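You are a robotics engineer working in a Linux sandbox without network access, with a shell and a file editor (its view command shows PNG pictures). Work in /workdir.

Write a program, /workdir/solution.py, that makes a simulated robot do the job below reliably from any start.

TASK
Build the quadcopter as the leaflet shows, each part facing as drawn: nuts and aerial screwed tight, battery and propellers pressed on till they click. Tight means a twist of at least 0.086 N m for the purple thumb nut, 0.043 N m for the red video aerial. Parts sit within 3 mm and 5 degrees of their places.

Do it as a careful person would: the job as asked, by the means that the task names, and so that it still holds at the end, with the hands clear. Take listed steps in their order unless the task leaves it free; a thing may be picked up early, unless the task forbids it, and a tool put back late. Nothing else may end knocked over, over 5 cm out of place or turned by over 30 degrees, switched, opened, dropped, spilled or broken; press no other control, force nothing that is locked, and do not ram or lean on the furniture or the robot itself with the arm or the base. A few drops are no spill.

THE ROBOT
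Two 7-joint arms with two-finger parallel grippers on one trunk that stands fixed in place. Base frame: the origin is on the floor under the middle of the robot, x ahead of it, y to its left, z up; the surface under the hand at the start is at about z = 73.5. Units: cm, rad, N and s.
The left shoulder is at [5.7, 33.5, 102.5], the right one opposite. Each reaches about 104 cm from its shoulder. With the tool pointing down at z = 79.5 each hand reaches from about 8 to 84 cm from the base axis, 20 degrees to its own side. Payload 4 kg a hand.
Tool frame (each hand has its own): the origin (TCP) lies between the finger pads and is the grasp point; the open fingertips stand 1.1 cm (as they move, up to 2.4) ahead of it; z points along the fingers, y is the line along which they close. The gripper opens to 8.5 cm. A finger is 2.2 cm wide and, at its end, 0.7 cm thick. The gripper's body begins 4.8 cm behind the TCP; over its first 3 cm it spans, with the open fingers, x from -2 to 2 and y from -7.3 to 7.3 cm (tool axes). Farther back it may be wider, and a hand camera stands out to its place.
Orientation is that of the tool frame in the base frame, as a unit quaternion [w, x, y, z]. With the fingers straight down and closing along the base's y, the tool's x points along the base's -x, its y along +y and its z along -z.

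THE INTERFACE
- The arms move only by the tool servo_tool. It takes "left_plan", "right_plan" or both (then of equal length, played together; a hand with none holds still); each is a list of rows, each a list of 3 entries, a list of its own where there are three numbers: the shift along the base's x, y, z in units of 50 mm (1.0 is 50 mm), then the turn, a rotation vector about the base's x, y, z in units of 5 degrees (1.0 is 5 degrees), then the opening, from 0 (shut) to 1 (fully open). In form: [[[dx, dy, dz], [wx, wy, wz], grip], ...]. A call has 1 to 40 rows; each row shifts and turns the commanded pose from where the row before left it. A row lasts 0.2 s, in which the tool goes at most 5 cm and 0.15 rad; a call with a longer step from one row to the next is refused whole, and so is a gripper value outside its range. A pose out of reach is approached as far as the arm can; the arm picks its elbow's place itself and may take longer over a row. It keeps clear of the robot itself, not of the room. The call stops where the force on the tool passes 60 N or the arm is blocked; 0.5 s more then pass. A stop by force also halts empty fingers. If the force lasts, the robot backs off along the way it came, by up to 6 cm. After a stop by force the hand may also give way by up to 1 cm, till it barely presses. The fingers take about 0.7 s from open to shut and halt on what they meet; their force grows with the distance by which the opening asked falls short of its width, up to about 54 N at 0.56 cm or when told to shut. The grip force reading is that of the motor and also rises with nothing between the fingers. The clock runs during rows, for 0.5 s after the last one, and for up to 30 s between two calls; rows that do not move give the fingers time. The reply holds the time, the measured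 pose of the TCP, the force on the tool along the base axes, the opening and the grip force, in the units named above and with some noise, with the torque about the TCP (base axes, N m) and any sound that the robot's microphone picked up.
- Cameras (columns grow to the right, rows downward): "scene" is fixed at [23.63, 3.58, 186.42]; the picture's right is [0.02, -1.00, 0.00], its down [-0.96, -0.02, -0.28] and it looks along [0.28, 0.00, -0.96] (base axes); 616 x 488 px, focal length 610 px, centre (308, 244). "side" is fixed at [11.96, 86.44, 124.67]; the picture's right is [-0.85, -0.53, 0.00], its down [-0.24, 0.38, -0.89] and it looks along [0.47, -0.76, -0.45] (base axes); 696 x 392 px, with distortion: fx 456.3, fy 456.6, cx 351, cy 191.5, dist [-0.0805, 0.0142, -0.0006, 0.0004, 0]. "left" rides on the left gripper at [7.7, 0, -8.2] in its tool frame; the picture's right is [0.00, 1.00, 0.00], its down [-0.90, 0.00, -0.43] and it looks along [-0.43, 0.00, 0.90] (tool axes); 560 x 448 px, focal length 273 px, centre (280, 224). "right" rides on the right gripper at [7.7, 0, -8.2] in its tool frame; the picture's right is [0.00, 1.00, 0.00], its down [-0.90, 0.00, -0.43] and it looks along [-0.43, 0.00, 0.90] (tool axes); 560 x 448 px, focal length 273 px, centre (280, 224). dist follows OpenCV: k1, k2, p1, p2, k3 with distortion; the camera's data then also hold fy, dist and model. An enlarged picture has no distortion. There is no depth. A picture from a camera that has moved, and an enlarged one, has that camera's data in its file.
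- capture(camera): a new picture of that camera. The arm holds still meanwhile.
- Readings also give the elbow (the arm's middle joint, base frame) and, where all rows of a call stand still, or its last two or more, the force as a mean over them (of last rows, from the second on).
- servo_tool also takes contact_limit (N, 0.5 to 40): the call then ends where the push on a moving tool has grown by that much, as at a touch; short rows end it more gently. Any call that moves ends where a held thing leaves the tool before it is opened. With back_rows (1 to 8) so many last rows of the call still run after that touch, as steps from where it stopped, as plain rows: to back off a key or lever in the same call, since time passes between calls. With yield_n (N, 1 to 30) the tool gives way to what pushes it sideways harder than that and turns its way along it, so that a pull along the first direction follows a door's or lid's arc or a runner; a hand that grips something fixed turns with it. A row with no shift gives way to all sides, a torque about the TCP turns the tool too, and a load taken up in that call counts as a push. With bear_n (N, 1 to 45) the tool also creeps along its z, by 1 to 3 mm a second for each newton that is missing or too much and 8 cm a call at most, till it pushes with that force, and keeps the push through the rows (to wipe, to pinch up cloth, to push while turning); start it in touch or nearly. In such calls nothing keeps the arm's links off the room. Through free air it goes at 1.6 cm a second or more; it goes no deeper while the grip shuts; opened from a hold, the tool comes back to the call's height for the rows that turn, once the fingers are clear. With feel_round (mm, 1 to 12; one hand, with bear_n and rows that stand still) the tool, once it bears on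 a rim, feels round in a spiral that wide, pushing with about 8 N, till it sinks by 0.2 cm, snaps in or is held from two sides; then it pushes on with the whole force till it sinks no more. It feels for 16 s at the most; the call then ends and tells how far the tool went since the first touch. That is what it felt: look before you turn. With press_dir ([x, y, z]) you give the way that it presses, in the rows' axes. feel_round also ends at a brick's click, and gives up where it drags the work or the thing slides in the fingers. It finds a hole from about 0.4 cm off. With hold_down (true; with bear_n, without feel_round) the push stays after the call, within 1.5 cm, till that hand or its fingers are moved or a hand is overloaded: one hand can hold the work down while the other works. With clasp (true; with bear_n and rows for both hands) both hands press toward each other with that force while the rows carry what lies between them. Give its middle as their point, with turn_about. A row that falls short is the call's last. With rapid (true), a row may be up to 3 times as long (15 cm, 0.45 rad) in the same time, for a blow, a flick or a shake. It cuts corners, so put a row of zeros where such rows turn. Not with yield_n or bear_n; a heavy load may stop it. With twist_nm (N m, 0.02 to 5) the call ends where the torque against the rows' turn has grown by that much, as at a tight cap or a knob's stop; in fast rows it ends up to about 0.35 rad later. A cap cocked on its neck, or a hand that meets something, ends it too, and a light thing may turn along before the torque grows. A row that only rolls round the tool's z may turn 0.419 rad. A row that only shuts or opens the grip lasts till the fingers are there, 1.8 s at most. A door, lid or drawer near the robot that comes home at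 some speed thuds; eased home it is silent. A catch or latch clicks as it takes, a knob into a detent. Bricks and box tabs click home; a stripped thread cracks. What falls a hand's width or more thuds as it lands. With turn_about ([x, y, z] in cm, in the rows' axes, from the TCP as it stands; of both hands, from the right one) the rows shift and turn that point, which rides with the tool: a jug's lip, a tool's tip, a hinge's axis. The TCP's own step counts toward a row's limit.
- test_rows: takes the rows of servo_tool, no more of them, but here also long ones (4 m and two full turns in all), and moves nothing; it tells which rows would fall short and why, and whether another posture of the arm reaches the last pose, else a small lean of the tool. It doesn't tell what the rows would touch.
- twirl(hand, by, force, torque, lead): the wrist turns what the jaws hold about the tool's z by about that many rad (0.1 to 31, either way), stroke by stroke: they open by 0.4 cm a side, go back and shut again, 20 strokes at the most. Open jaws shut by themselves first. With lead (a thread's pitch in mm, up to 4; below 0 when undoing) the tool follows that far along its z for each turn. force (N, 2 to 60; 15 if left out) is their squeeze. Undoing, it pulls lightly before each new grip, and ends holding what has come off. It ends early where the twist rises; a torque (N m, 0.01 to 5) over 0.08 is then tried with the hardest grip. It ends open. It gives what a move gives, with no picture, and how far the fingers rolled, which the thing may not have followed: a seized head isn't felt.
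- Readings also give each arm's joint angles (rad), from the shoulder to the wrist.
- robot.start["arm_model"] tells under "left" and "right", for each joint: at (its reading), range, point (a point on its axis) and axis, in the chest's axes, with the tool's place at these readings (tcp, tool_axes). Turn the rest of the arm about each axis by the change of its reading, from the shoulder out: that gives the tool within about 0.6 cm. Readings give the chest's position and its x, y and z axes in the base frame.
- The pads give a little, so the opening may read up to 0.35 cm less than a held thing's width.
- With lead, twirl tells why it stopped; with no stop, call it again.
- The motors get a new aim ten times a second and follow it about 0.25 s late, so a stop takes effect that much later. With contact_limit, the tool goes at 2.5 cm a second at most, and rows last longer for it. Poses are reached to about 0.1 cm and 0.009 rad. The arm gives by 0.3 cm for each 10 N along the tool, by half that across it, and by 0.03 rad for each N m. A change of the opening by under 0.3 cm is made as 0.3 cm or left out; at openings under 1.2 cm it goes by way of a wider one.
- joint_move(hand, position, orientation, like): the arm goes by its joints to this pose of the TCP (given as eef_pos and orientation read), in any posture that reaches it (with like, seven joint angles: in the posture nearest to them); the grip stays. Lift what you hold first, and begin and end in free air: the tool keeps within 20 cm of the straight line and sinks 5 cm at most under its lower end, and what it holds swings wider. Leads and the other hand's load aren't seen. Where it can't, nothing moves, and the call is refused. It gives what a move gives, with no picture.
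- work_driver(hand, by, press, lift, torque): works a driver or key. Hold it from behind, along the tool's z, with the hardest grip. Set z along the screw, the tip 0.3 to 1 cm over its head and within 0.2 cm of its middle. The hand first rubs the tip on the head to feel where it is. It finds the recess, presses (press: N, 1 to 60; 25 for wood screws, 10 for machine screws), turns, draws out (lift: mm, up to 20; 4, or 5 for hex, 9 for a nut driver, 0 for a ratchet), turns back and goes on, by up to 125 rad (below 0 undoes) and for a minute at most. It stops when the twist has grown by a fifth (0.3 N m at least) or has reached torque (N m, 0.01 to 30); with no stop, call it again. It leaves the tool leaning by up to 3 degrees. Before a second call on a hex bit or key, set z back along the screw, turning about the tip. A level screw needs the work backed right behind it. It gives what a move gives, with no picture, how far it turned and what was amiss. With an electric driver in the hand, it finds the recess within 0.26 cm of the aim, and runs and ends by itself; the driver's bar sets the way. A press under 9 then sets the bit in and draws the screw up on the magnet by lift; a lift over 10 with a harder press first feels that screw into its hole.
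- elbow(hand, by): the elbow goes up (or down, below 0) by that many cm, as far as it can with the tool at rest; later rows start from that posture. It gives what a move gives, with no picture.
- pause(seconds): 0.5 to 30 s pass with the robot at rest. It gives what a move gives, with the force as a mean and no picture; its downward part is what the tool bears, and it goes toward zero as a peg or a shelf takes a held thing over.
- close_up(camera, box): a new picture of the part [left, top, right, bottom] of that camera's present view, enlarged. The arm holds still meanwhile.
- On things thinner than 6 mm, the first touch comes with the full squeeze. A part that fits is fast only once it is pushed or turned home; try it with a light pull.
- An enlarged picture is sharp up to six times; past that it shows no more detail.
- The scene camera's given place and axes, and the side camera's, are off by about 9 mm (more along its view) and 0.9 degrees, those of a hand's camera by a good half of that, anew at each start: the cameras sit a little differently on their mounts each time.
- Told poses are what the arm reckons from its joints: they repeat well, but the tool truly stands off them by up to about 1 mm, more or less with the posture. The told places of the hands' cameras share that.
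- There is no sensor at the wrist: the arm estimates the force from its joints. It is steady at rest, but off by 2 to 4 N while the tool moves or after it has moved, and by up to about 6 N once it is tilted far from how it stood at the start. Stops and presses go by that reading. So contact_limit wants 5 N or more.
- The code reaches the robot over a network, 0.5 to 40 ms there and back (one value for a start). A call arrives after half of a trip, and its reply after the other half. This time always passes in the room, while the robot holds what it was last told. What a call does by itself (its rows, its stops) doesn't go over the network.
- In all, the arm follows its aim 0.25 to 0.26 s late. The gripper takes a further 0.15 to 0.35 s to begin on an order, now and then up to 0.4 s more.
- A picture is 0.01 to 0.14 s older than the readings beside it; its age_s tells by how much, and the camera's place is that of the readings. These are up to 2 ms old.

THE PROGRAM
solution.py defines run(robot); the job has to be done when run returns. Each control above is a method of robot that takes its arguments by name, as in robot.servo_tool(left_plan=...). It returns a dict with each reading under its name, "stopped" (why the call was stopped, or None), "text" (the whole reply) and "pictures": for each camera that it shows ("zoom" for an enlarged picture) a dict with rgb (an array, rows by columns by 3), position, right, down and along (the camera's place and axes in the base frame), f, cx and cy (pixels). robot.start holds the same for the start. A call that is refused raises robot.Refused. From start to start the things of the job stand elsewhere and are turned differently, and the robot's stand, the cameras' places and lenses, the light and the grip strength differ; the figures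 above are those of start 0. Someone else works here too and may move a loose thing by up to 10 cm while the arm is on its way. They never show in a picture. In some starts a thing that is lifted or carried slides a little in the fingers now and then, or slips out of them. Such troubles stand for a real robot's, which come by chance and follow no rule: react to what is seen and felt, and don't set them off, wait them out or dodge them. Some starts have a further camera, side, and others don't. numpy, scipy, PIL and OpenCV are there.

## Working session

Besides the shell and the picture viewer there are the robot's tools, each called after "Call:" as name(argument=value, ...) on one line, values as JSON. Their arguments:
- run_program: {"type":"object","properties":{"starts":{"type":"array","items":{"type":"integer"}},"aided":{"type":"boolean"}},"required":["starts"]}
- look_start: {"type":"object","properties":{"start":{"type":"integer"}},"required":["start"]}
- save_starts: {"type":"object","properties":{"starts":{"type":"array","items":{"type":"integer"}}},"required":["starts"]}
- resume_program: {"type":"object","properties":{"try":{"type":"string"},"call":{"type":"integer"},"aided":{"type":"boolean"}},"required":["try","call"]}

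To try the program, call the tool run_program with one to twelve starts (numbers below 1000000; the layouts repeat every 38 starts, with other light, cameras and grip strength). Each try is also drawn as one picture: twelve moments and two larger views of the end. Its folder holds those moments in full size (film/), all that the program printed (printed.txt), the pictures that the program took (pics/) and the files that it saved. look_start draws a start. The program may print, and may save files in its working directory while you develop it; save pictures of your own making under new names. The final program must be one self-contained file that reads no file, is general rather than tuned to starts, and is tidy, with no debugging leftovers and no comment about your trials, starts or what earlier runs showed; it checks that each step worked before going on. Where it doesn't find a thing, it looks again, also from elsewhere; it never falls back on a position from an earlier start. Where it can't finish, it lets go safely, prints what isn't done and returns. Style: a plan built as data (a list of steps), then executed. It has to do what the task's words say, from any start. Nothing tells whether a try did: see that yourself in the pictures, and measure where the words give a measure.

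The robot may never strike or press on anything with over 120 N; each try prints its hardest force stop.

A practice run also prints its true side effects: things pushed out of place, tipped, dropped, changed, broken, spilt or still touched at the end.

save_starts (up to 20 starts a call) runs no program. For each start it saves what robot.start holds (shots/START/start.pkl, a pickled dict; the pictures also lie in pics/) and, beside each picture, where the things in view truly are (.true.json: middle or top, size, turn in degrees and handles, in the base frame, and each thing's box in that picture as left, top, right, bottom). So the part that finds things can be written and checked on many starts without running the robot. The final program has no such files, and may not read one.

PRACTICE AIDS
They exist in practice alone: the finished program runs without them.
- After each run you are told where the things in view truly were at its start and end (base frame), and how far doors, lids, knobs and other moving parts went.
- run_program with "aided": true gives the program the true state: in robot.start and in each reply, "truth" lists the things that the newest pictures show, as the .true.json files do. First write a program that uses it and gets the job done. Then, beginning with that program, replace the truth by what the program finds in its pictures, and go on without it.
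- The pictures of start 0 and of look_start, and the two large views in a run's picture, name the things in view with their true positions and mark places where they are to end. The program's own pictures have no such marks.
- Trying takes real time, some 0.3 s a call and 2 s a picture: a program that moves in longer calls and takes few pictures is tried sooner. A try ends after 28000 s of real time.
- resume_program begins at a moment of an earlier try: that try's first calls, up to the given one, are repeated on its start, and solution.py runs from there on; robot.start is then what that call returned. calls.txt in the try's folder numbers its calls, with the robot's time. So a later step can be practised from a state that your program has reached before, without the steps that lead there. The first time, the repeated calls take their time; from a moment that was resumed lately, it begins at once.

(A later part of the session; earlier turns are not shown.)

Call:
run_program(starts=[0,2,6,12,15,19,20,22], aided=true)

```text
start 0: the program ran to its end; ended at 28 s after 25 calls; force stops 0; side effects: none; picture: runs/011_start0/film.png
truly, at the start (base frame, cm): drone bottom plate middle [61.5, -3.2, 76.2], turned -95.0 degrees; blue motor driver board middle [43.8, 8.5, 74.1], turned 43.0 degrees; purple flight controller middle [44.7, -13.0, 74.1], turned 179.0 degrees; small drone camera middle [43.8, -5.0, 74.8], turned -30.0 degrees; drone top plate middle [52.3, 39.5, 74.1], turned -50.0 degrees; red motor arm middle [56.1, 9.8, 76.0], turned -51.0 degrees; red motor arm middle [67.6, 8.4, 76.0], turned -177.0 degrees; white motor arm middle [79.9, 35.4, 76.0], turned 51.0 degrees; white motor arm middle [59.0, 22.4, 76.0], turned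 -5.0 degrees; purple thumb nut middle [39.8, 34.3, 74.4], turned -135.0 degrees; purple thumb nut middle [49.4, 26.7, 74.4], turned -142.0 degrees; purple thumb nut middle [67.6, 52.0, 74.4], turned -59.0 degrees; purple thumb nut middle [46.1, 20.9, 74.4], turned -92.0 degrees; red video aerial middle [48.0, 46.7, 74.3], turned -57.0 degrees; grey flight battery middle [77.0, -5.1, 75.0], turned 29.0 degrees; yellow propeller middle [46.3, -26.8, 74.6], turned 5.0 degrees
truly, at the end (base frame, cm): drone bottom plate middle [61.5, -3.2, 76.2], turned -95.0 degrees; blue motor driver board middle [43.8, 8.5, 74.1], turned 43.0 degrees; purple flight controller middle [44.7, -13.0, 74.1], turned 179.0 degrees; small drone camera middle [43.8, -5.0, 74.8], turned -30.0 degrees; drone top plate middle [52.3, 39.5, 74.1], turned -50.0 degrees; red motor arm middle [56.1, 9.8, 76.0], turned -51.0 degrees; red motor arm middle [67.6, 8.4, 76.0], turned -177.0 degrees; white motor arm middle [79.9, 35.4, 76.0], turned 51.0 degrees; white motor arm middle [59.0, 22.4, 76.0], turned -5.0 degrees; purple thumb nut middle [39.8, 34.3, 74.4], turned -135.0 degrees; purple thumb nut middle [49.4, 26.7, 74.4], turned -142.0 degrees; purple thumb nut middle [67.6, 52.0, 74.4], turned -59.0 degrees; purple thumb nut middle [46.1, 20.9, 74.4], turned -92.0 degrees; red video aerial middle [48.0, 46.7, 74.3], turned -57.0 degrees; grey flight battery middle [77.0, -5.1, 75.0], turned 29.0 degrees; yellow propeller middle [46.3, -26.8, 74.6], turned 5.0 degrees
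0.08 [0.339, 0.717, -0.565, 0.651, 0.374, 1.843, 0.892] -60
0.05 [0.384, 0.698, -0.415, 0.649, 0.272, 1.834, 0.929] 60

start 2: the program ran to its end; ended at 30 s after 25 calls; force stops 0; side effects: none; picture: runs/011_start2/film.png
truly, at the start (base frame, cm): drone bottom plate middle [66.7, -12.9, 76.2], turned -101.0 degrees; blue motor driver board middle [49.9, 24.6, 74.1], turned -53.0 degrees; purple flight controller middle [56.2, 0.9, 74.1], turned 7.0 degrees; small drone camera middle [53.7, -17.2, 74.8], turned -12.0 degrees; drone top plate middle [55.1, 40.0, 74.1], turned -38.0 degrees; red motor arm middle [60.4, 21.6, 76.0], turned 17.0 degrees; red motor arm middle [44.8, 7.3, 76.0], turned -36.0 degrees; white motor arm middle [75.8, 2.2, 76.0], turned -63.0 degrees; white motor arm middle [62.0, 10.3, 76.0], turned 7.0 degrees; purple thumb nut middle [77.1, 15.9, 74.4], turned 126.0 degrees; purple thumb nut middle [82.0, 28.7, 74.4], turned 123.0 degrees; purple thumb nut middle [40.3, 14.5, 74.4], turned -159.0 degrees; purple thumb nut middle [86.5, 24.2, 74.4], turned -24.0 degrees; red video aerial middle [71.1, 27.3, 74.3], turned 133.0 degrees; grey flight battery middle [75.4, -28.3, 75.0], turned -60.0 degrees; yellow propeller middle [39.6, -18.9, 74.6], turned 139.0 degrees
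truly, at the end (base frame, cm): drone bottom plate middle [66.7, -12.9, 76.2], turned -101.0 degrees; blue motor driver board middle [49.9, 24.6, 74.1], turned -53.0 degrees; purple flight controller middle [56.2, 0.9, 74.1], turned 7.0 degrees; small drone camera middle [53.7, -17.2, 74.8], turned -12.0 degrees; drone top plate middle [55.1, 40.0, 74.1], turned -38.0 degrees; red motor arm middle [60.4, 21.6, 76.0], turned 17.0 degrees; red motor arm middle [44.8, 7.3, 76.0], turned -36.0 degrees; white motor arm middle [75.8, 2.2, 76.0], turned -63.0 degrees; white motor arm middle [62.0, 10.3, 76.0], turned 7.0 degrees; purple thumb nut middle [77.1, 15.9, 74.4], turned 126.0 degrees; purple thumb nut middle [82.0, 28.7, 74.4], turned 123.0 degrees; purple thumb nut middle [40.3, 14.5, 74.4], turned -159.0 degrees; purple thumb nut middle [86.5, 24.2, 74.4], turned -24.0 degrees; red video aerial middle [71.1, 27.3, 74.3], turned 133.0 degrees; grey flight battery middle [75.4, -28.3, 75.0], turned -60.0 degrees; yellow propeller middle [39.6, -18.9, 74.6], turned 139.0 degrees
0.08 [0.438, 0.677, -0.236, 0.665, 0.15, 1.813, 0.983] -60
0.09 [0.307, 0.726, -0.672, 0.665, 0.443, 1.84, 0.853] 60

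start 6: the program ran to its end; ended at 34 s after 25 calls; force stops 0; side effects: none; picture: runs/011_start6/film.png
truly, at the start (base frame, cm): drone bottom plate middle [59.1, 11.1, 76.2], turned -87.0 degrees; blue motor driver board middle [40.4, 13.7, 74.1], turned -75.0 degrees; purple flight controller middle [49.7, -1.3, 74.1], turned -135.0 degrees; small drone camera middle [39.5, 5.7, 74.8], turned 31.0 degrees; drone top plate middle [53.1, 54.3, 74.1], turned -84.0 degrees; red motor arm middle [36.3, 27.1, 76.0], turned -87.0 degrees; red motor arm middle [42.5, 31.8, 76.0], turned -76.0 degrees; white motor arm middle [57.4, 31.2, 76.0], turned 148.0 degrees; white motor arm middle [57.3, 23.0, 76.0], turned -2.0 degrees; purple thumb nut middle [41.3, 40.6, 74.4], turned 7.0 degrees; purple thumb nut middle [81.1, 41.6, 74.4], turned -90.0 degrees; purple thumb nut middle [78.2, 36.4, 74.4], turned -4.0 degrees; purple thumb nut middle [75.5, 39.8, 74.4], turned 0.0 degrees; red video aerial middle [80.1, 32.4, 74.3], turned 46.0 degrees; grey flight battery middle [68.8, -15.2, 75.0], turned -55.0 degrees; yellow propeller middle [38.6, -15.4, 74.6], turned -155.0 degrees
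truly, at the end (base frame, cm): drone bottom plate middle [59.1, 11.1, 76.2], turned -87.0 degrees; blue motor driver board middle [40.4, 13.7, 74.1], turned -75.0 degrees; purple flight controller middle [49.7, -1.3, 74.1], turned -135.0 degrees; small drone camera middle [39.5, 5.7, 74.8], turned 31.0 degrees; drone top plate middle [53.1, 54.3, 74.1], turned -84.0 degrees; red motor arm middle [36.3, 27.1, 76.0], turned -87.0 degrees; red motor arm middle [42.5, 31.8, 76.0], turned -76.0 degrees; white motor arm middle [57.4, 31.2, 76.0], turned 148.0 degrees; white motor arm middle [57.3, 23.0, 76.0], turned -2.0 degrees; purple thumb nut middle [41.3, 40.6, 74.4], turned 7.0 degrees; purple thumb nut middle [81.1, 41.6, 74.4], turned -90.0 degrees; purple thumb nut middle [78.2, 36.4, 74.4], turned -4.0 degrees; purple thumb nut middle [75.5, 39.8, 74.4], turned 0.0 degrees; red video aerial middle [80.1, 32.4, 74.3], turned 46.0 degrees; grey flight battery middle [68.8, -15.2, 75.0], turned -55.0 degrees; yellow propeller middle [38.6, -15.4, 74.6], turned -155.0 degrees
0.27 [0.45, 0.682, -0.204, 0.646, 0.136, 1.826, 0.995] -60
0.13 [0.639, 0.663, 0.346, 0.686, -0.216, 1.819, 1.152] 60

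start 12: the program ran to its end; ended at 29 s after 25 calls; force stops 0; side effects: none; picture: runs/011_start12/film.png
truly, at the start (base frame, cm): drone bottom plate middle [54.3, -10.0, 76.2], turned -90.0 degrees; blue motor driver board middle [41.4, -1.7, 74.1], turned 172.0 degrees; purple flight controller middle [69.5, -17.2, 74.1], turned -39.0 degrees; small drone camera middle [62.4, -34.8, 74.8], turned 140.0 degrees; drone top plate middle [41.7, 33.7, 74.1], turned 154.0 degrees; red motor arm middle [38.1, 14.7, 76.0], turned 88.0 degrees; red motor arm middle [68.4, 0.1, 76.0], turned 9.0 degrees; white motor arm middle [46.9, 17.3, 76.0], turned -4.0 degrees; white motor arm middle [56.4, 3.9, 76.0], turned -94.0 degrees; purple thumb nut middle [46.5, 3.2, 74.4], turned 5.0 degrees; purple thumb nut middle [31.2, 13.4, 74.4], turned 135.0 degrees; purple thumb nut middle [64.7, 32.1, 74.4], turned -151.0 degrees; purple thumb nut middle [51.7, 10.7, 74.4], turned 91.0 degrees; red video aerial middle [35.1, -2.3, 74.3], turned 85.0 degrees; grey flight battery middle [53.1, -53.6, 75.0], turned -174.0 degrees; yellow propeller middle [41.5, -27.8, 74.6], turned 42.0 degrees
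truly, at the end (base frame, cm): drone bottom plate middle [54.3, -10.0, 76.2], turned -90.0 degrees; blue motor driver board middle [41.4, -1.7, 74.1], turned 172.0 degrees; purple flight controller middle [69.5, -17.2, 74.1], turned -39.0 degrees; small drone camera middle [62.4, -34.8, 74.8], turned 140.0 degrees; drone top plate middle [41.7, 33.7, 74.1], turned 154.0 degrees; red motor arm middle [38.1, 14.7, 76.0], turned 88.0 degrees; red motor arm middle [68.4, 0.1, 76.0], turned 9.0 degrees; white motor arm middle [46.9, 17.3, 76.0], turned -4.0 degrees; white motor arm middle [56.4, 3.9, 76.0], turned -94.0 degrees; purple thumb nut middle [46.5, 3.2, 74.4], turned 5.0 degrees; purple thumb nut middle [31.2, 13.4, 74.4], turned 135.0 degrees; purple thumb nut middle [64.7, 32.1, 74.4], turned -151.0 degrees; purple thumb nut middle [51.7, 10.7, 74.4], turned 91.0 degrees; red video aerial middle [35.1, -2.3, 74.3], turned 85.0 degrees; grey flight battery middle [53.1, -53.6, 75.0], turned -174.0 degrees; yellow propeller middle [41.5, -27.8, 74.6], turned 42.0 degrees
0.03 [0.424, 0.677, -0.272, 0.668, 0.173, 1.81, 0.972] -60
0.12 [0.267, 0.771, -0.874, 0.646, 0.595, 1.885, 0.799] 60

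start 15: the program ran to its end; ended at 31 s after 25 calls; force stops 0; side effects: none; picture: runs/011_start15/film.png
truly, at the start (base frame, cm): drone bottom plate middle [69.1, 9.1, 76.2], turned -96.0 degrees; blue motor driver board middle [55.6, 8.6, 74.1], turned 149.0 degrees; purple flight controller middle [45.2, 2.9, 74.1], turned 91.0 degrees; small drone camera middle [65.3, -13.2, 74.8], turned 94.0 degrees; drone top plate middle [52.6, 41.1, 74.1], turned 153.0 degrees; red motor arm middle [60.4, 26.7, 76.0], turned -25.0 degrees; red motor arm middle [75.0, 51.6, 76.0], turned 34.0 degrees; white motor arm middle [55.2, -6.5, 76.0], turned -15.0 degrees; white motor arm middle [79.9, 35.0, 76.0], turned -161.0 degrees; purple thumb nut middle [47.7, 13.9, 74.4], turned -55.0 degrees; purple thumb nut middle [55.6, 1.0, 74.4], turned 144.0 degrees; purple thumb nut middle [62.4, 19.8, 74.4], turned -146.0 degrees; purple thumb nut middle [69.2, 18.6, 74.4], turned 48.0 degrees; red video aerial middle [86.9, 30.6, 74.3], turned 0.0 degrees; grey flight battery middle [76.5, -6.2, 75.0], turned 115.0 degrees; yellow propeller middle [53.0, -27.1, 74.6], turned -135.0 degrees
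truly, at the end (base frame, cm): drone bottom plate middle [69.1, 9.1, 76.2], turned -96.0 degrees; blue motor driver board middle [55.6, 8.6, 74.1], turned 149.0 degrees; purple flight controller middle [45.2, 2.9, 74.1], turned 91.0 degrees; small drone camera middle [65.3, -13.2, 74.8], turned 94.0 degrees; drone top plate middle [52.6, 41.1, 74.1], turned 153.0 degrees; red motor arm middle [60.4, 26.7, 76.0], turned -25.0 degrees; red motor arm middle [75.0, 51.6, 76.0], turned 34.0 degrees; white motor arm middle [55.2, -6.5, 76.0], turned -15.0 degrees; white motor arm middle [79.9, 35.0, 76.0], turned -161.0 degrees; purple thumb nut middle [47.7, 13.9, 74.4], turned -55.0 degrees; purple thumb nut middle [55.6, 1.0, 74.4], turned 144.0 degrees; purple thumb nut middle [62.4, 19.8, 74.4], turned -146.0 degrees; purple thumb nut middle [69.2, 18.6, 74.4], turned 48.0 degrees; red video aerial middle [86.9, 30.6, 74.3], turned 0.0 degrees; grey flight battery middle [76.5, -6.2, 75.0], turned 115.0 degrees; yellow propeller middle [53.0, -27.1, 74.6], turned -135.0 degrees
0.07 [0.311, 0.724, -0.651, 0.66, 0.428, 1.84, 0.862] -60
0.1 [0.496, 0.667, -0.073, 0.668, 0.051, 1.808, 1.026] 60

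start 19: the program ran to its end; ended at 34 s after 25 calls; force stops 0; side effects: none; picture: runs/011_start19/film.png
truly, at the start (base frame, cm): drone bottom plate middle [69.4, 5.0, 76.2], turned -90.0 degrees; blue motor driver board middle [70.1, -14.8, 74.1], turned 37.0 degrees; purple flight controller middle [55.0, 2.6, 74.1], turned -76.0 degrees; small drone camera middle [69.6, -7.4, 74.8], turned 10.0 degrees; drone top plate middle [71.1, 51.5, 74.1], turned -21.0 degrees; red motor arm middle [61.7, 30.1, 76.0], turned -91.0 degrees; red motor arm middle [84.2, 19.9, 76.0], turned -164.0 degrees; white motor arm middle [55.2, 44.0, 76.0], turned 23.0 degrees; white motor arm middle [68.5, 18.1, 76.0], turned -142.0 degrees; purple thumb nut middle [56.5, 56.0, 74.4], turned 38.0 degrees; purple thumb nut middle [57.2, 26.3, 74.4], turned 63.0 degrees; purple thumb nut middle [76.5, 39.8, 74.4], turned -52.0 degrees; purple thumb nut middle [83.7, 42.5, 74.4], turned 150.0 degrees; red video aerial middle [67.8, 30.8, 74.3], turned -135.0 degrees; grey flight battery middle [53.0, -5.7, 75.0], turned -123.0 degrees; yellow propeller middle [56.6, -17.4, 74.6], turned -65.0 degrees
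truly, at the end (base frame, cm): drone bottom plate middle [69.4, 5.0, 76.2], turned -90.0 degrees; blue motor driver board middle [70.1, -14.8, 74.1], turned 37.0 degrees; purple flight controller middle [55.0, 2.6, 74.1], turned -76.0 degrees; small drone camera middle [69.6, -7.4, 74.8], turned 10.0 degrees; drone top plate middle [71.1, 51.5, 74.1], turned -21.0 degrees; red motor arm middle [61.7, 30.1, 76.0], turned -91.0 degrees; red motor arm middle [84.2, 19.9, 76.0], turned -164.0 degrees; white motor arm middle [55.2, 44.0, 76.0], turned 23.0 degrees; white motor arm middle [68.5, 18.1, 76.0], turned -142.0 degrees; purple thumb nut middle [56.5, 56.0, 74.4], turned 38.0 degrees; purple thumb nut middle [57.2, 26.3, 74.4], turned 63.0 degrees; purple thumb nut middle [76.5, 39.8, 74.4], turned -52.0 degrees; purple thumb nut middle [83.7, 42.5, 74.4], turned 150.0 degrees; red video aerial middle [67.8, 30.8, 74.3], turned -135.0 degrees; grey flight battery middle [53.0, -5.7, 75.0], turned -123.0 degrees; yellow propeller middle [56.6, -17.4, 74.6], turned -65.0 degrees
0.25 [0.398, 0.696, -0.387, 0.646, 0.257, 1.833, 0.939] -60
0.18 [0.471, 0.661, -0.12, 0.679, 0.077, 1.801, 1.021] 60

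start 20: the program ran to its end; ended at 27 s after 25 calls; force stops 0; side effects: none; picture: runs/011_start20/film.png
truly, at the start (base frame, cm): drone bottom plate middle [44.3, -5.0, 76.2], turned -90.0 degrees; blue motor driver board middle [46.2, 4.7, 74.1], turned 98.0 degrees; purple flight controller middle [25.9, -8.0, 74.1], turned -54.0 degrees; small drone camera middle [32.1, 2.1, 74.8], turned -17.0 degrees; drone top plate middle [29.7, 35.4, 74.1], turned -11.0 degrees; red motor arm middle [31.9, 11.5, 76.0], turned 86.0 degrees; red motor arm middle [61.9, -6.7, 76.0], turned -118.0 degrees; white motor arm middle [54.3, 10.4, 76.0], turned 79.0 degrees; white motor arm middle [75.4, 28.8, 76.0], turned -25.0 degrees; purple thumb nut middle [43.7, 35.9, 74.4], turned 12.0 degrees; purple thumb nut middle [38.8, 7.5, 74.4], turned -40.0 degrees; purple thumb nut middle [25.7, 20.6, 74.4], turned -50.0 degrees; purple thumb nut middle [61.0, 36.7, 74.4], turned 63.0 degrees; red video aerial middle [38.4, 16.0, 74.3], turned 157.0 degrees; grey flight battery middle [65.5, -32.5, 75.0], turned -26.0 degrees; yellow propeller middle [33.1, -20.2, 74.6], turned -147.0 degrees
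truly, at the end (base frame, cm): drone bottom plate middle [44.3, -5.0, 76.2], turned -90.0 degrees; blue motor driver board middle [46.2, 4.7, 74.1], turned 98.0 degrees; purple flight controller middle [25.9, -8.0, 74.1], turned -54.0 degrees; small drone camera middle [32.1, 2.1, 74.8], turned -17.0 degrees; drone top plate middle [29.7, 35.4, 74.1], turned -11.0 degrees; red motor arm middle [31.9, 11.5, 76.0], turned 86.0 degrees; red motor arm middle [61.9, -6.7, 76.0], turned -118.0 degrees; white motor arm middle [54.3, 10.4, 76.0], turned 79.0 degrees; white motor arm middle [75.4, 28.8, 76.0], turned -25.0 degrees; purple thumb nut middle [43.7, 35.9, 74.4], turned 12.0 degrees; purple thumb nut middle [38.8, 7.5, 74.4], turned -40.0 degrees; purple thumb nut middle [25.7, 20.6, 74.4], turned -50.0 degrees; purple thumb nut middle [61.0, 36.7, 74.4], turned 63.0 degrees; red video aerial middle [38.4, 16.0, 74.3], turned 157.0 degrees; grey flight battery middle [65.5, -32.5, 75.0], turned -26.0 degrees; yellow propeller middle [33.1, -20.2, 74.6], turned -147.0 degrees
0.14 [0.276, 0.756, -0.819, 0.656, 0.553, 1.869, 0.806] -60
0.08 [0.496, 0.665, -0.061, 0.67, 0.038, 1.808, 1.031] 60

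start 22: the program ran to its end; ended at 28 s after 25 calls; force stops 0; side effects: none; picture: runs/011_start22/film.png
truly, at the start (base frame, cm): drone bottom plate middle [67.9, -15.4, 76.2], turned 10.0 degrees; blue motor driver board middle [51.5, 5.3, 74.1], turned 80.0 degrees; purple flight controller middle [55.7, -26.0, 74.1], turned -7.0 degrees; small drone camera middle [80.4, -1.7, 74.8], turned -83.0 degrees; drone top plate middle [92.6, 20.7, 74.1], turned 115.0 degrees; red motor arm middle [48.3, 12.7, 76.0], turned -23.0 degrees; red motor arm middle [61.6, 16.7, 76.0], turned 85.0 degrees; white motor arm middle [63.7, 3.7, 76.0], turned -1.0 degrees; white motor arm middle [70.6, 14.9, 76.0], turned 89.0 degrees; purple thumb nut middle [55.2, -8.9, 74.4], turned 125.0 degrees; purple thumb nut middle [56.4, 16.1, 74.4], turned 163.0 degrees; purple thumb nut middle [73.0, 4.3, 74.4], turned 68.0 degrees; purple thumb nut middle [55.0, -13.5, 74.4], turned 122.0 degrees; red video aerial middle [82.6, -13.8, 74.3], turned 4.0 degrees; grey flight battery middle [70.3, -36.9, 75.0], turned 118.0 degrees; yellow propeller middle [44.8, -26.1, 74.6], turned -93.0 degrees
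truly, at the end (base frame, cm): drone bottom plate middle [67.9, -15.4, 76.2], turned 10.0 degrees; blue motor driver board middle [51.5, 5.3, 74.1], turned 80.0 degrees; purple flight controller middle [55.7, -26.0, 74.1], turned -7.0 degrees; small drone camera middle [80.4, -1.7, 74.8], turned -83.0 degrees; drone top plate middle [92.6, 20.7, 74.1], turned 115.0 degrees; red motor arm middle [48.3, 12.7, 76.0], turned -23.0 degrees; red motor arm middle [61.6, 16.7, 76.0], turned 85.0 degrees; white motor arm middle [63.7, 3.7, 76.0], turned -1.0 degrees; white motor arm middle [70.6, 14.9, 76.0], turned 89.0 degrees; purple thumb nut middle [55.2, -8.9, 74.4], turned 125.0 degrees; purple thumb nut middle [56.4, 16.1, 74.4], turned 163.0 degrees; purple thumb nut middle [73.0, 4.3, 74.4], turned 68.0 degrees; purple thumb nut middle [55.0, -13.5, 74.4], turned 122.0 degrees; red video aerial middle [82.6, -13.8, 74.3], turned 4.0 degrees; grey flight battery middle [70.3, -36.9, 75.0], turned 118.0 degrees; yellow propeller middle [44.8, -26.1, 74.6], turned -93.0 degrees
0.1 [0.457, 0.672, -0.175, 0.67, 0.11, 1.806, 1.004] -60
0.12 [0.246, 0.766, -0.913, 0.67, 0.614, 1.871, 0.784] 60
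```

```bash
cd /workdir && ls runs dev src && wc -l src/*.py
```

```text
dev:
ba.py
ba0.pkl
build.sh
leaf1.png
leaf2.png
lib0.py
lib1.py
m.png
m2.png
montage.py
ortho.py
pmodels.py
t1.py
views0.pkl
x_collect.py

runs:
003_start0
004_start0
005_start0
006_start0
007_start0
008_start0
009_start0
010_start0
010_start12
010_start2
010_start6
011_start0
011_start12
011_start15
011_start19
011_start2
011_start20
011_start22
011_start6

src:
a_geom.py
b_solid.py
c_parts.py
d_fit.py
e_hand.py
   69 src/a_geom.py
  111 src/b_solid.py
  134 src/c_parts.py
  194 src/d_fit.py
  152 src/e_hand.py
  660 total
```

```bash
cd /workdir && cat src/a_geom.py src/b_solid.py src/c_parts.py
```

```text
import cv2
import numpy as np
from scipy.spatial.transform import Rotation

# ----------------------------------------------------------------------------
# Geometry. Lengths are in cm, angles in degrees, poses are 4 x 4 matrices.
# ----------------------------------------------------------------------------

UP = np.array([0.0, 0.0, 1.0])


def pose(rotation=None, place=(0, 0, 0)):
    result = np.eye(4)
    if rotation is not None:
        result[:3, :3] = rotation
    result[:3, 3] = place
    return result


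def shift(x=0.0, y=0.0, z=0.0):
    return pose(None, (x, y, z))


def turn(axis, degrees):
    return pose(Rotation.from_euler(axis, degrees, degrees=True).as_matrix())


def flat(x, y, yaw=0.0, z=0.0):
    return shift(x, y, z) @ turn("z", yaw)


def inverse(T):
    return pose(T[:3, :3].T, -T[:3, :3].T @ T[:3, 3])


def apply(T, points):
    return np.asarray(points, float) @ T[:3, :3].T + T[:3, 3]


def from_step(step):
    """The pose for a shift and a rotation vector (rad), six numbers."""
    return pose(Rotation.from_rotvec(step[3:]).as_matrix(), step[:3])


def to_step(T):
    return np.r_[T[:3, 3], Rotation.from_matrix(T[:3, :3]).as_rotvec()]


def yaw_of(T):
    return np.degrees(np.arctan2(T[1, 0], T[0, 0]))


def tilt_of(T):
    return np.degrees(np.arccos(np.clip(T[2, 2], -1, 1)))


def wrap(degrees, period=360.0):
    return (degrees + period / 2) % period - period / 2


def unit(v):
    v = np.asarray(v, float)
    return v / np.maximum(np.linalg.norm(v, axis=-1, keepdims=True), 1e-12)


def heading(degrees):
    return np.array([np.cos(np.radians(degrees)), np.sin(np.radians(degrees)), 0.0])


# ----------------------------------------------------------------------------
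# Shapes: every thing is a list of painted convex solids.
# ----------------------------------------------------------------------------

PAINTS = {
    "mat": (100, 140, 112), "black": (28, 28, 32), "white": (205, 205, 205),
    "grey": (160, 160, 168), "steel": (130, 135, 132), "red": (185, 55, 50),
    "orange": (215, 120, 55), "yellow": (225, 190, 45), "brass": (160, 130, 50),
    "blue": (45, 90, 175), "purple": (110, 60, 160), "unsure": (0, 0, 0),
}
PAINT_NAMES = list(PAINTS)
PAINT_RGB = np.array(list(PAINTS.values()), float)
MAT, STEEL, UNSURE = (PAINT_NAMES.index(name) for name in ("mat", "steel", "unsure"))


class Solid:
    """A convex solid, given as a stack of anticlockwise rings of corners."""

    def __init__(self, rings, paint):
        self.rings = np.asarray(rings, float)
        self.paint = paint

    def moved(self, T):
        return Solid(apply(T, self.rings), self.paint)


def prism(outline, z0, z1, paint):
    return Solid([[(x, y, z) for x, y in outline] for z in (z0, z1)], paint)


def oblong(x0, x1, y0, y1, radius=0.0, steps=3):
    """The outline of a rectangle with rounded corners."""
    corners = [(x1 - radius, y1 - radius), (x0 + radius, y1 - radius),
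               (x0 + radius, y0 + radius), (x1 - radius, y0 + radius)]
    angles = np.linspace(0, 90, steps + 1) if radius else [0]
    return [np.add(corner, radius * heading(90 * k + a)[:2])
            for k, corner in enumerate(corners) for a in angles]


def block(x0, x1, half_width, z0, z1, paint, radius=0.0, y=0.0):
    return prism(oblong(x0, x1, y - half_width, y + half_width, radius), z0, z1, paint)


def lathe(x, y, profile, paint, sides=20):
    """A solid of revolution; the profile lists (radius, height) from below."""
    rim = np.array([heading(360 * k / sides) for k in range(sides)])
    return Solid([rim * radius + (x, y, z) for radius, z in profile], paint)


def spot(x, y, radius, z, paint="black"):
    return lathe(x, y, [(radius, z), (radius, z + 0.004)], paint, 16)


def around(solids, angles):
    return [solid.moved(turn("z", angle)) for angle in angles for solid in solids]


class Shape:
    """The solids of one thing, packed for casting rays and listing edges."""

    def __init__(self, solids):
        self.solids = solids
        self.paints = np.array([PAINT_NAMES.index(solid.paint) for solid in solids])
        self.points = np.concatenate([solid.rings.reshape(-1, 3) for solid in solids])
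        planes, edges, self.faces, self.corners = [], [], [], []
        point, face = 0, 0
        for number, solid in enumerate(solids):
            rings = solid.rings
            k, n = rings.shape[:2]
            after = np.roll(rings, -1, 1)
            caps = np.cross(rings[[0, -1]], after[[0, -1]]).sum(1) * [[-1], [1]]
            sides = np.cross(after[1:] - rings[:-1], rings[1:] - after[:-1])
            normals = unit(np.concatenate([caps[:1], sides.reshape(-1, 3), caps[1:]]))
            planes.append(np.c_[normals, (rings.reshape(-1, 3) @ normals.T).max(0)])
            corner = point + np.arange(k * n).reshape(k, n)
            side = face + 1 + np.arange((k - 1) * n).reshape(k - 1, n)
            band = np.vstack([np.full(n, face), side, np.full(n, side.max() + 1)])
            for columns in ((corner, np.roll(corner, -1, 1), band[:-1], band[1:]),
                            (corner[:-1], corner[1:], np.roll(side, 1, 1), side)):
                edges.append(np.stack([*columns, np.full_like(columns[0], number)], -1).reshape(-1, 5))
            self.faces.append(slice(face, face + len(normals)))
            self.corners.append(slice(point, point + k * n))
            point, face = point + k * n, face + len(normals)
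        self.planes, self.edges = np.concatenate(planes), np.concatenate(edges)
        self.middles = np.array([self.points[span].mean(0) for span in self.corners])
        self.radii = np.array([np.linalg.norm(self.points[span] - middle, axis=1).max()
                               for span, middle in zip(self.corners, self.middles)])
        self.middle = (self.points.min(0) + self.points.max(0)) / 2
        self.radius = np.linalg.norm(self.points - self.middle, axis=1).max()

    def cast(self, eye, rays):
        """Distance, paint and surface normal where each unit ray first meets the shape."""
        reach = np.full(len(rays), np.inf)
        paint = np.full(len(rays), MAT)
        normal = np.zeros((len(rays), 3))
        offsets = self.middles - eye
        near = (offsets ** 2).sum(1)[:, None] - (offsets @ rays.T) ** 2 < self.radii[:, None] ** 2
        for number in np.flatnonzero(near.any(1)):
            which = np.flatnonzero(near[number])
            planes = self.planes[self.faces[number]]
            slope = rays[which] @ planes[:, :3].T + 1e-12
            cross = (planes[:, 3] - planes[:, :3] @ eye) / slope
            entries = np.where(slope < 0, cross, -np.inf)
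            entry, leave = entries.max(1), np.where(slope > 0, cross, np.inf).min(1)
            hit = (entry < leave) & (entry > 0) & (entry < reach[which])
            reach[which[hit]] = entry[hit]
            paint[which[hit]] = self.paints[number]
            normal[which[hit]] = planes[entries[hit].argmax(1), :3]
        return reach, paint, normal


# ----------------------------------------------------------------------------
# The parts. Each has x toward the drone's nose, z up and z = 0 at its foot.
# ----------------------------------------------------------------------------

CORNERS = (45, 135, 225, 315)
POST, STUD, PIN, MOTOR = 2.157, 4.8, 6.4, 7.7
DECK, ROOF, BELL = 0.8, 3.8, 4.12


def plate(tab_end, z0, z1):
    body = [(8.0, 1.4), (7.3, 2.1), (-7.0, 2.1), (-7.7, 1.4), (-7.7, -1.4), (-7.0, -2.1), (7.3, -2.1), (8.0, -1.4)]
    return [prism(body, z0, z1, "black"), block(-2.6, 2.6, 3.3, z0, z1, "black"),
            *around([block(3, tab_end, 1.1, z0, z1, "black")], CORNERS)]


def peg(x, radius, z0, z1, paint, cone=0.3):
    return lathe(x, 0, [(radius, z0), (radius, z1 - cone), (0.45 * radius, z1)], paint, 12)


def rails(x, half_length, z0, z1, angles):
    """Orange walls whose inner face, at x, is bevelled along the top."""
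    rings = [[(a, b, z) for a, b in oblong(x + bevel, x + 0.32, -half_length, half_length)]
             for z, bevel in ((z0, 0), (z1 - 0.17, 0), (z1, 0.17))]
    return around([Solid(rings, "orange")], angles)


def bottom_plate():
    seat = rails(1.03, 1.55, DECK, 1.6, (0, 180)) + rails(1.23, 1.33, DECK, 1.6, (90, 270))
    pegs = [peg(STUD, 0.2, DECK, 5.38, "steel"), peg(PIN, 0.19, DECK, 1.6, "steel"), peg(POST, 0.14, DECK, 3.4, "brass")]
    return plate(7.1, 0.5, DECK) + around(pegs, CORNERS) + [wall.moved(shift(6.4)) for wall in seat]


def top_plate():
    return [*plate(5.7, 0, 0.28), *around([spot(STUD, 0, 0.24, 0.28, "unsure")], CORNERS),
            *rails(3.64, 1.2, 0.28, 0.97, (0, 180)), *rails(1.79, 1.6, 0.28, 1.28, (90, 270)),
            *[block(-3.2, -2.4, 0.26, 0.28, 0.29, "brass", y=y) for y in (-0.6, 0.6)],
            lathe(0, 0, [(0.56, 0.28), (0.56, 0.48)], "brass", 6).moved(flat(-6.4, 0, 30)),
            peg(-6.4, 0.3, 0.48, 1.19, "brass", 0.2)]


def board(paint):
    return [block(-1.95, 1.95, 1.95, 0.72, 0.89, paint, 0.2),
            *around([spot(POST, 0, 0.18, 0.89), lathe(POST, 0, [(0.41, 0), (0.41, 0.72)], "steel", 12)], CORNERS),
            *[block(-1, 1, 0.25, z0, z1, paint, y=y) for y in (-1.7, 1.7)
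              for z0, z1, paint in ((0.89, 1.11, "white"), (0.4, 0.72, "unsure"))]]


def driver_board():
    fins = [block(-1.06, 1.06, 0.095, 0.89, 1.13, "steel", y=0.362 * k) for k in range(-3, 4)]
    capacitor = lathe(0, 0, [(0.49, 1.95), (0.49, 3.6)], "yellow").moved(shift(z=0.66) @ turn("y", -90))
    return [*board("blue"), *fins, capacitor]


def controller():
    arrow = [block(-0.91, 0, 0.31, 1.15, 1.16, "white"), prism([(0, -0.81), (0.96, 0), (0, 0.81)], 1.15, 1.16, "white")]
    return [*board("purple"), block(-1.08, 1.08, 1.08, 0.89, 1.15, "black"), *arrow]


def drone_camera():
    lens = lathe(0, 0, [(0.685, 1.0), (0.685, 2.1), (0.585, 2.2)], "black")
    return [block(-1, 1, 1.2, 0, 2.45, "white", 0.22), lens.moved(shift(z=1.6) @ turn("y", 90))]


def motor_arm(paint):
    """The origin lies under the stud's hole, and x points toward the motor."""
    windings = around([block(0.61, 1.0, 0.195, BELL, BELL + 0.01, "orange")], range(0, 360, 60))
    motor = [lathe(0, 0, [(1.13, 0), (1.6, 1.61), (1.6, 2.21)], paint),
             lathe(0, 0, [(1.35, 2.21), (1.35, 2.64)], "black"),
             lathe(0, 0, [(1.4, 2.64), (1.4, 3.74), (1.16, BELL)], "steel"),
             spot(0, 0, 1.16, BELL, "white"), peg(0, 0.255, BELL, 4.95, "steel"), *windings]
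    return [block(-0.805, 0.805, 0.805, DECK, ROOF, paint, 0.22), spot(0, 0, 0.226, ROOF),
            block(0, 2.41, 0.805, DECK, 2.2, paint, 0.22), spot(PIN - STUD, 0, 0.226, 2.2),
            block(2.2, 6.7, 0.7, 0.99, 2.14, paint), block(2.2, 6.5, 0.267, 2.14, 2.31, "black"),
            *[block(x - 0.4, x + 0.4, 0.71, 1.26, 1.86, "black") for x in (3.3, 4.5, 5.7)],
            lathe(3.2, 0, [(0.5, 0), (0.5, 0.99)], paint, 12), *[solid.moved(shift(MOTOR)) for solid in motor]]


def thumb_nut():
    return [lathe(0, 0, [(0.77, 0), (0.77, 1.79)], "purple", 24), spot(0, 0, 0.23, 1.79)]


def aerial():
    return [lathe(0, 0, [(0.555, 0), (0.655, 0.1), (0.655, 1.6)], "brass"),
            lathe(0, 0, [(0.615, 1.6), (0.3, 2.17)], "black"), lathe(0, 0, [(0.3, 2.17), (0.3, 5.0)], "black"),
            lathe(0, 0, [(0.43, 5.0), (0.895, 5.3), (0.895, 6.81), (0.59, 7.21)], "red")]


def battery():
    return [block(-2.7, 3.61, 1.755, 0, 2.97, "grey", 0.3), block(-3.61, -2.325, 1.76, 0, 2.975, "red", 0.3),
            block(-1.775, 3.26, 1.305, 2.97, 2.98, "white")]


def propeller(paint, hand):
    """The blades lean one way or the other, as hand is 1 or -1."""
    stations = [(0.6, 0.345, 0.21), (1.7, 0.58, 0.27), (2.9, 0.74, 0.26),
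                (4.2, 0.68, 0.195), (5.6, 0.45, 0.1), (6.33, 0.12, 0.02)]
    rings = [[(x, side * half, 0.35 + side * hand * rise + skin) for side, skin in
              ((1, -0.03), (1, 0.03), (-1, 0.03), (-1, -0.03))] for x, half, rise in stations]
    blade = [Solid(rings[k:k + 2], paint) for k in range(5)]
    hub = lathe(0, 0, [(0.71, 0), (0.71, 1.62), (0.53, 1.95), (0.22, 2.2)], paint)
    return [hub, *around(blade, (0, 120, 240))]


def stand():
    return [block(-2, 2, 2, 0, 0.79, "steel", 0.4), block(-1.95, 1.95, 1.95, 0.79, 0.8, "grey", 0.35),
            peg(0, 0.28, 0.8, 1.5, "steel")]


def fingertip(width):
    """How far the fingertips stand ahead of the TCP at this opening."""
    return 2.4 - 5.715 * (1 - np.sqrt(1 - (width / 11.43 - 0.103) ** 2))


def gripper(width, margin=0.0):
    """The hand's outer form in the tool frame."""
    tip, half = fingertip(width), width / 2

    def taper(*sections):
        return Solid([[(x, y, z) for x, y in oblong(x0 - margin, x1 + margin, y0 - margin, y1 + margin)]
                      for z, x0, x1, y0, y1 in sections], "unsure")

    finger = [taper((tip - 3.8, -1.1, 1.1, half, half + 0.75), (tip + margin, -1.1, 1.1, half, half + 0.75)),
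              taper((tip - 3.8, -0.8, 0.8, half + 0.5, half + 1.6), (tip - 0.5, -0.8, 0.8, half + 0.5, half + 1.4)),
              taper((-7.8, -2, 2, 0.3, 5.8 + 0.35 * half), (tip - 5.4, -2, 2, 0.75 * half, half + 3.3),
                    (tip - 3.8, -1.6, 1.6, half, half + 1.8))]
    return [*around(finger, (0, 180)), taper((-7.8, -2, 2, -4, 4), (-4.8, -2, 2, -4, 4))]


def wrist():
    """What lies behind the hand, in the tool frame: the wrist and its cameras."""
    return [lathe(0, 0, [(4.8, -36), (4.8, -7.8)], "unsure", 8), block(3, 10.8, 1.8, -12.3, -7.3, "unsure"),
            block(-6.5, 0, 2.5, -12, -6.5, "unsure"), block(0, 8.5, 4.8, -21, -15, "unsure")]
```

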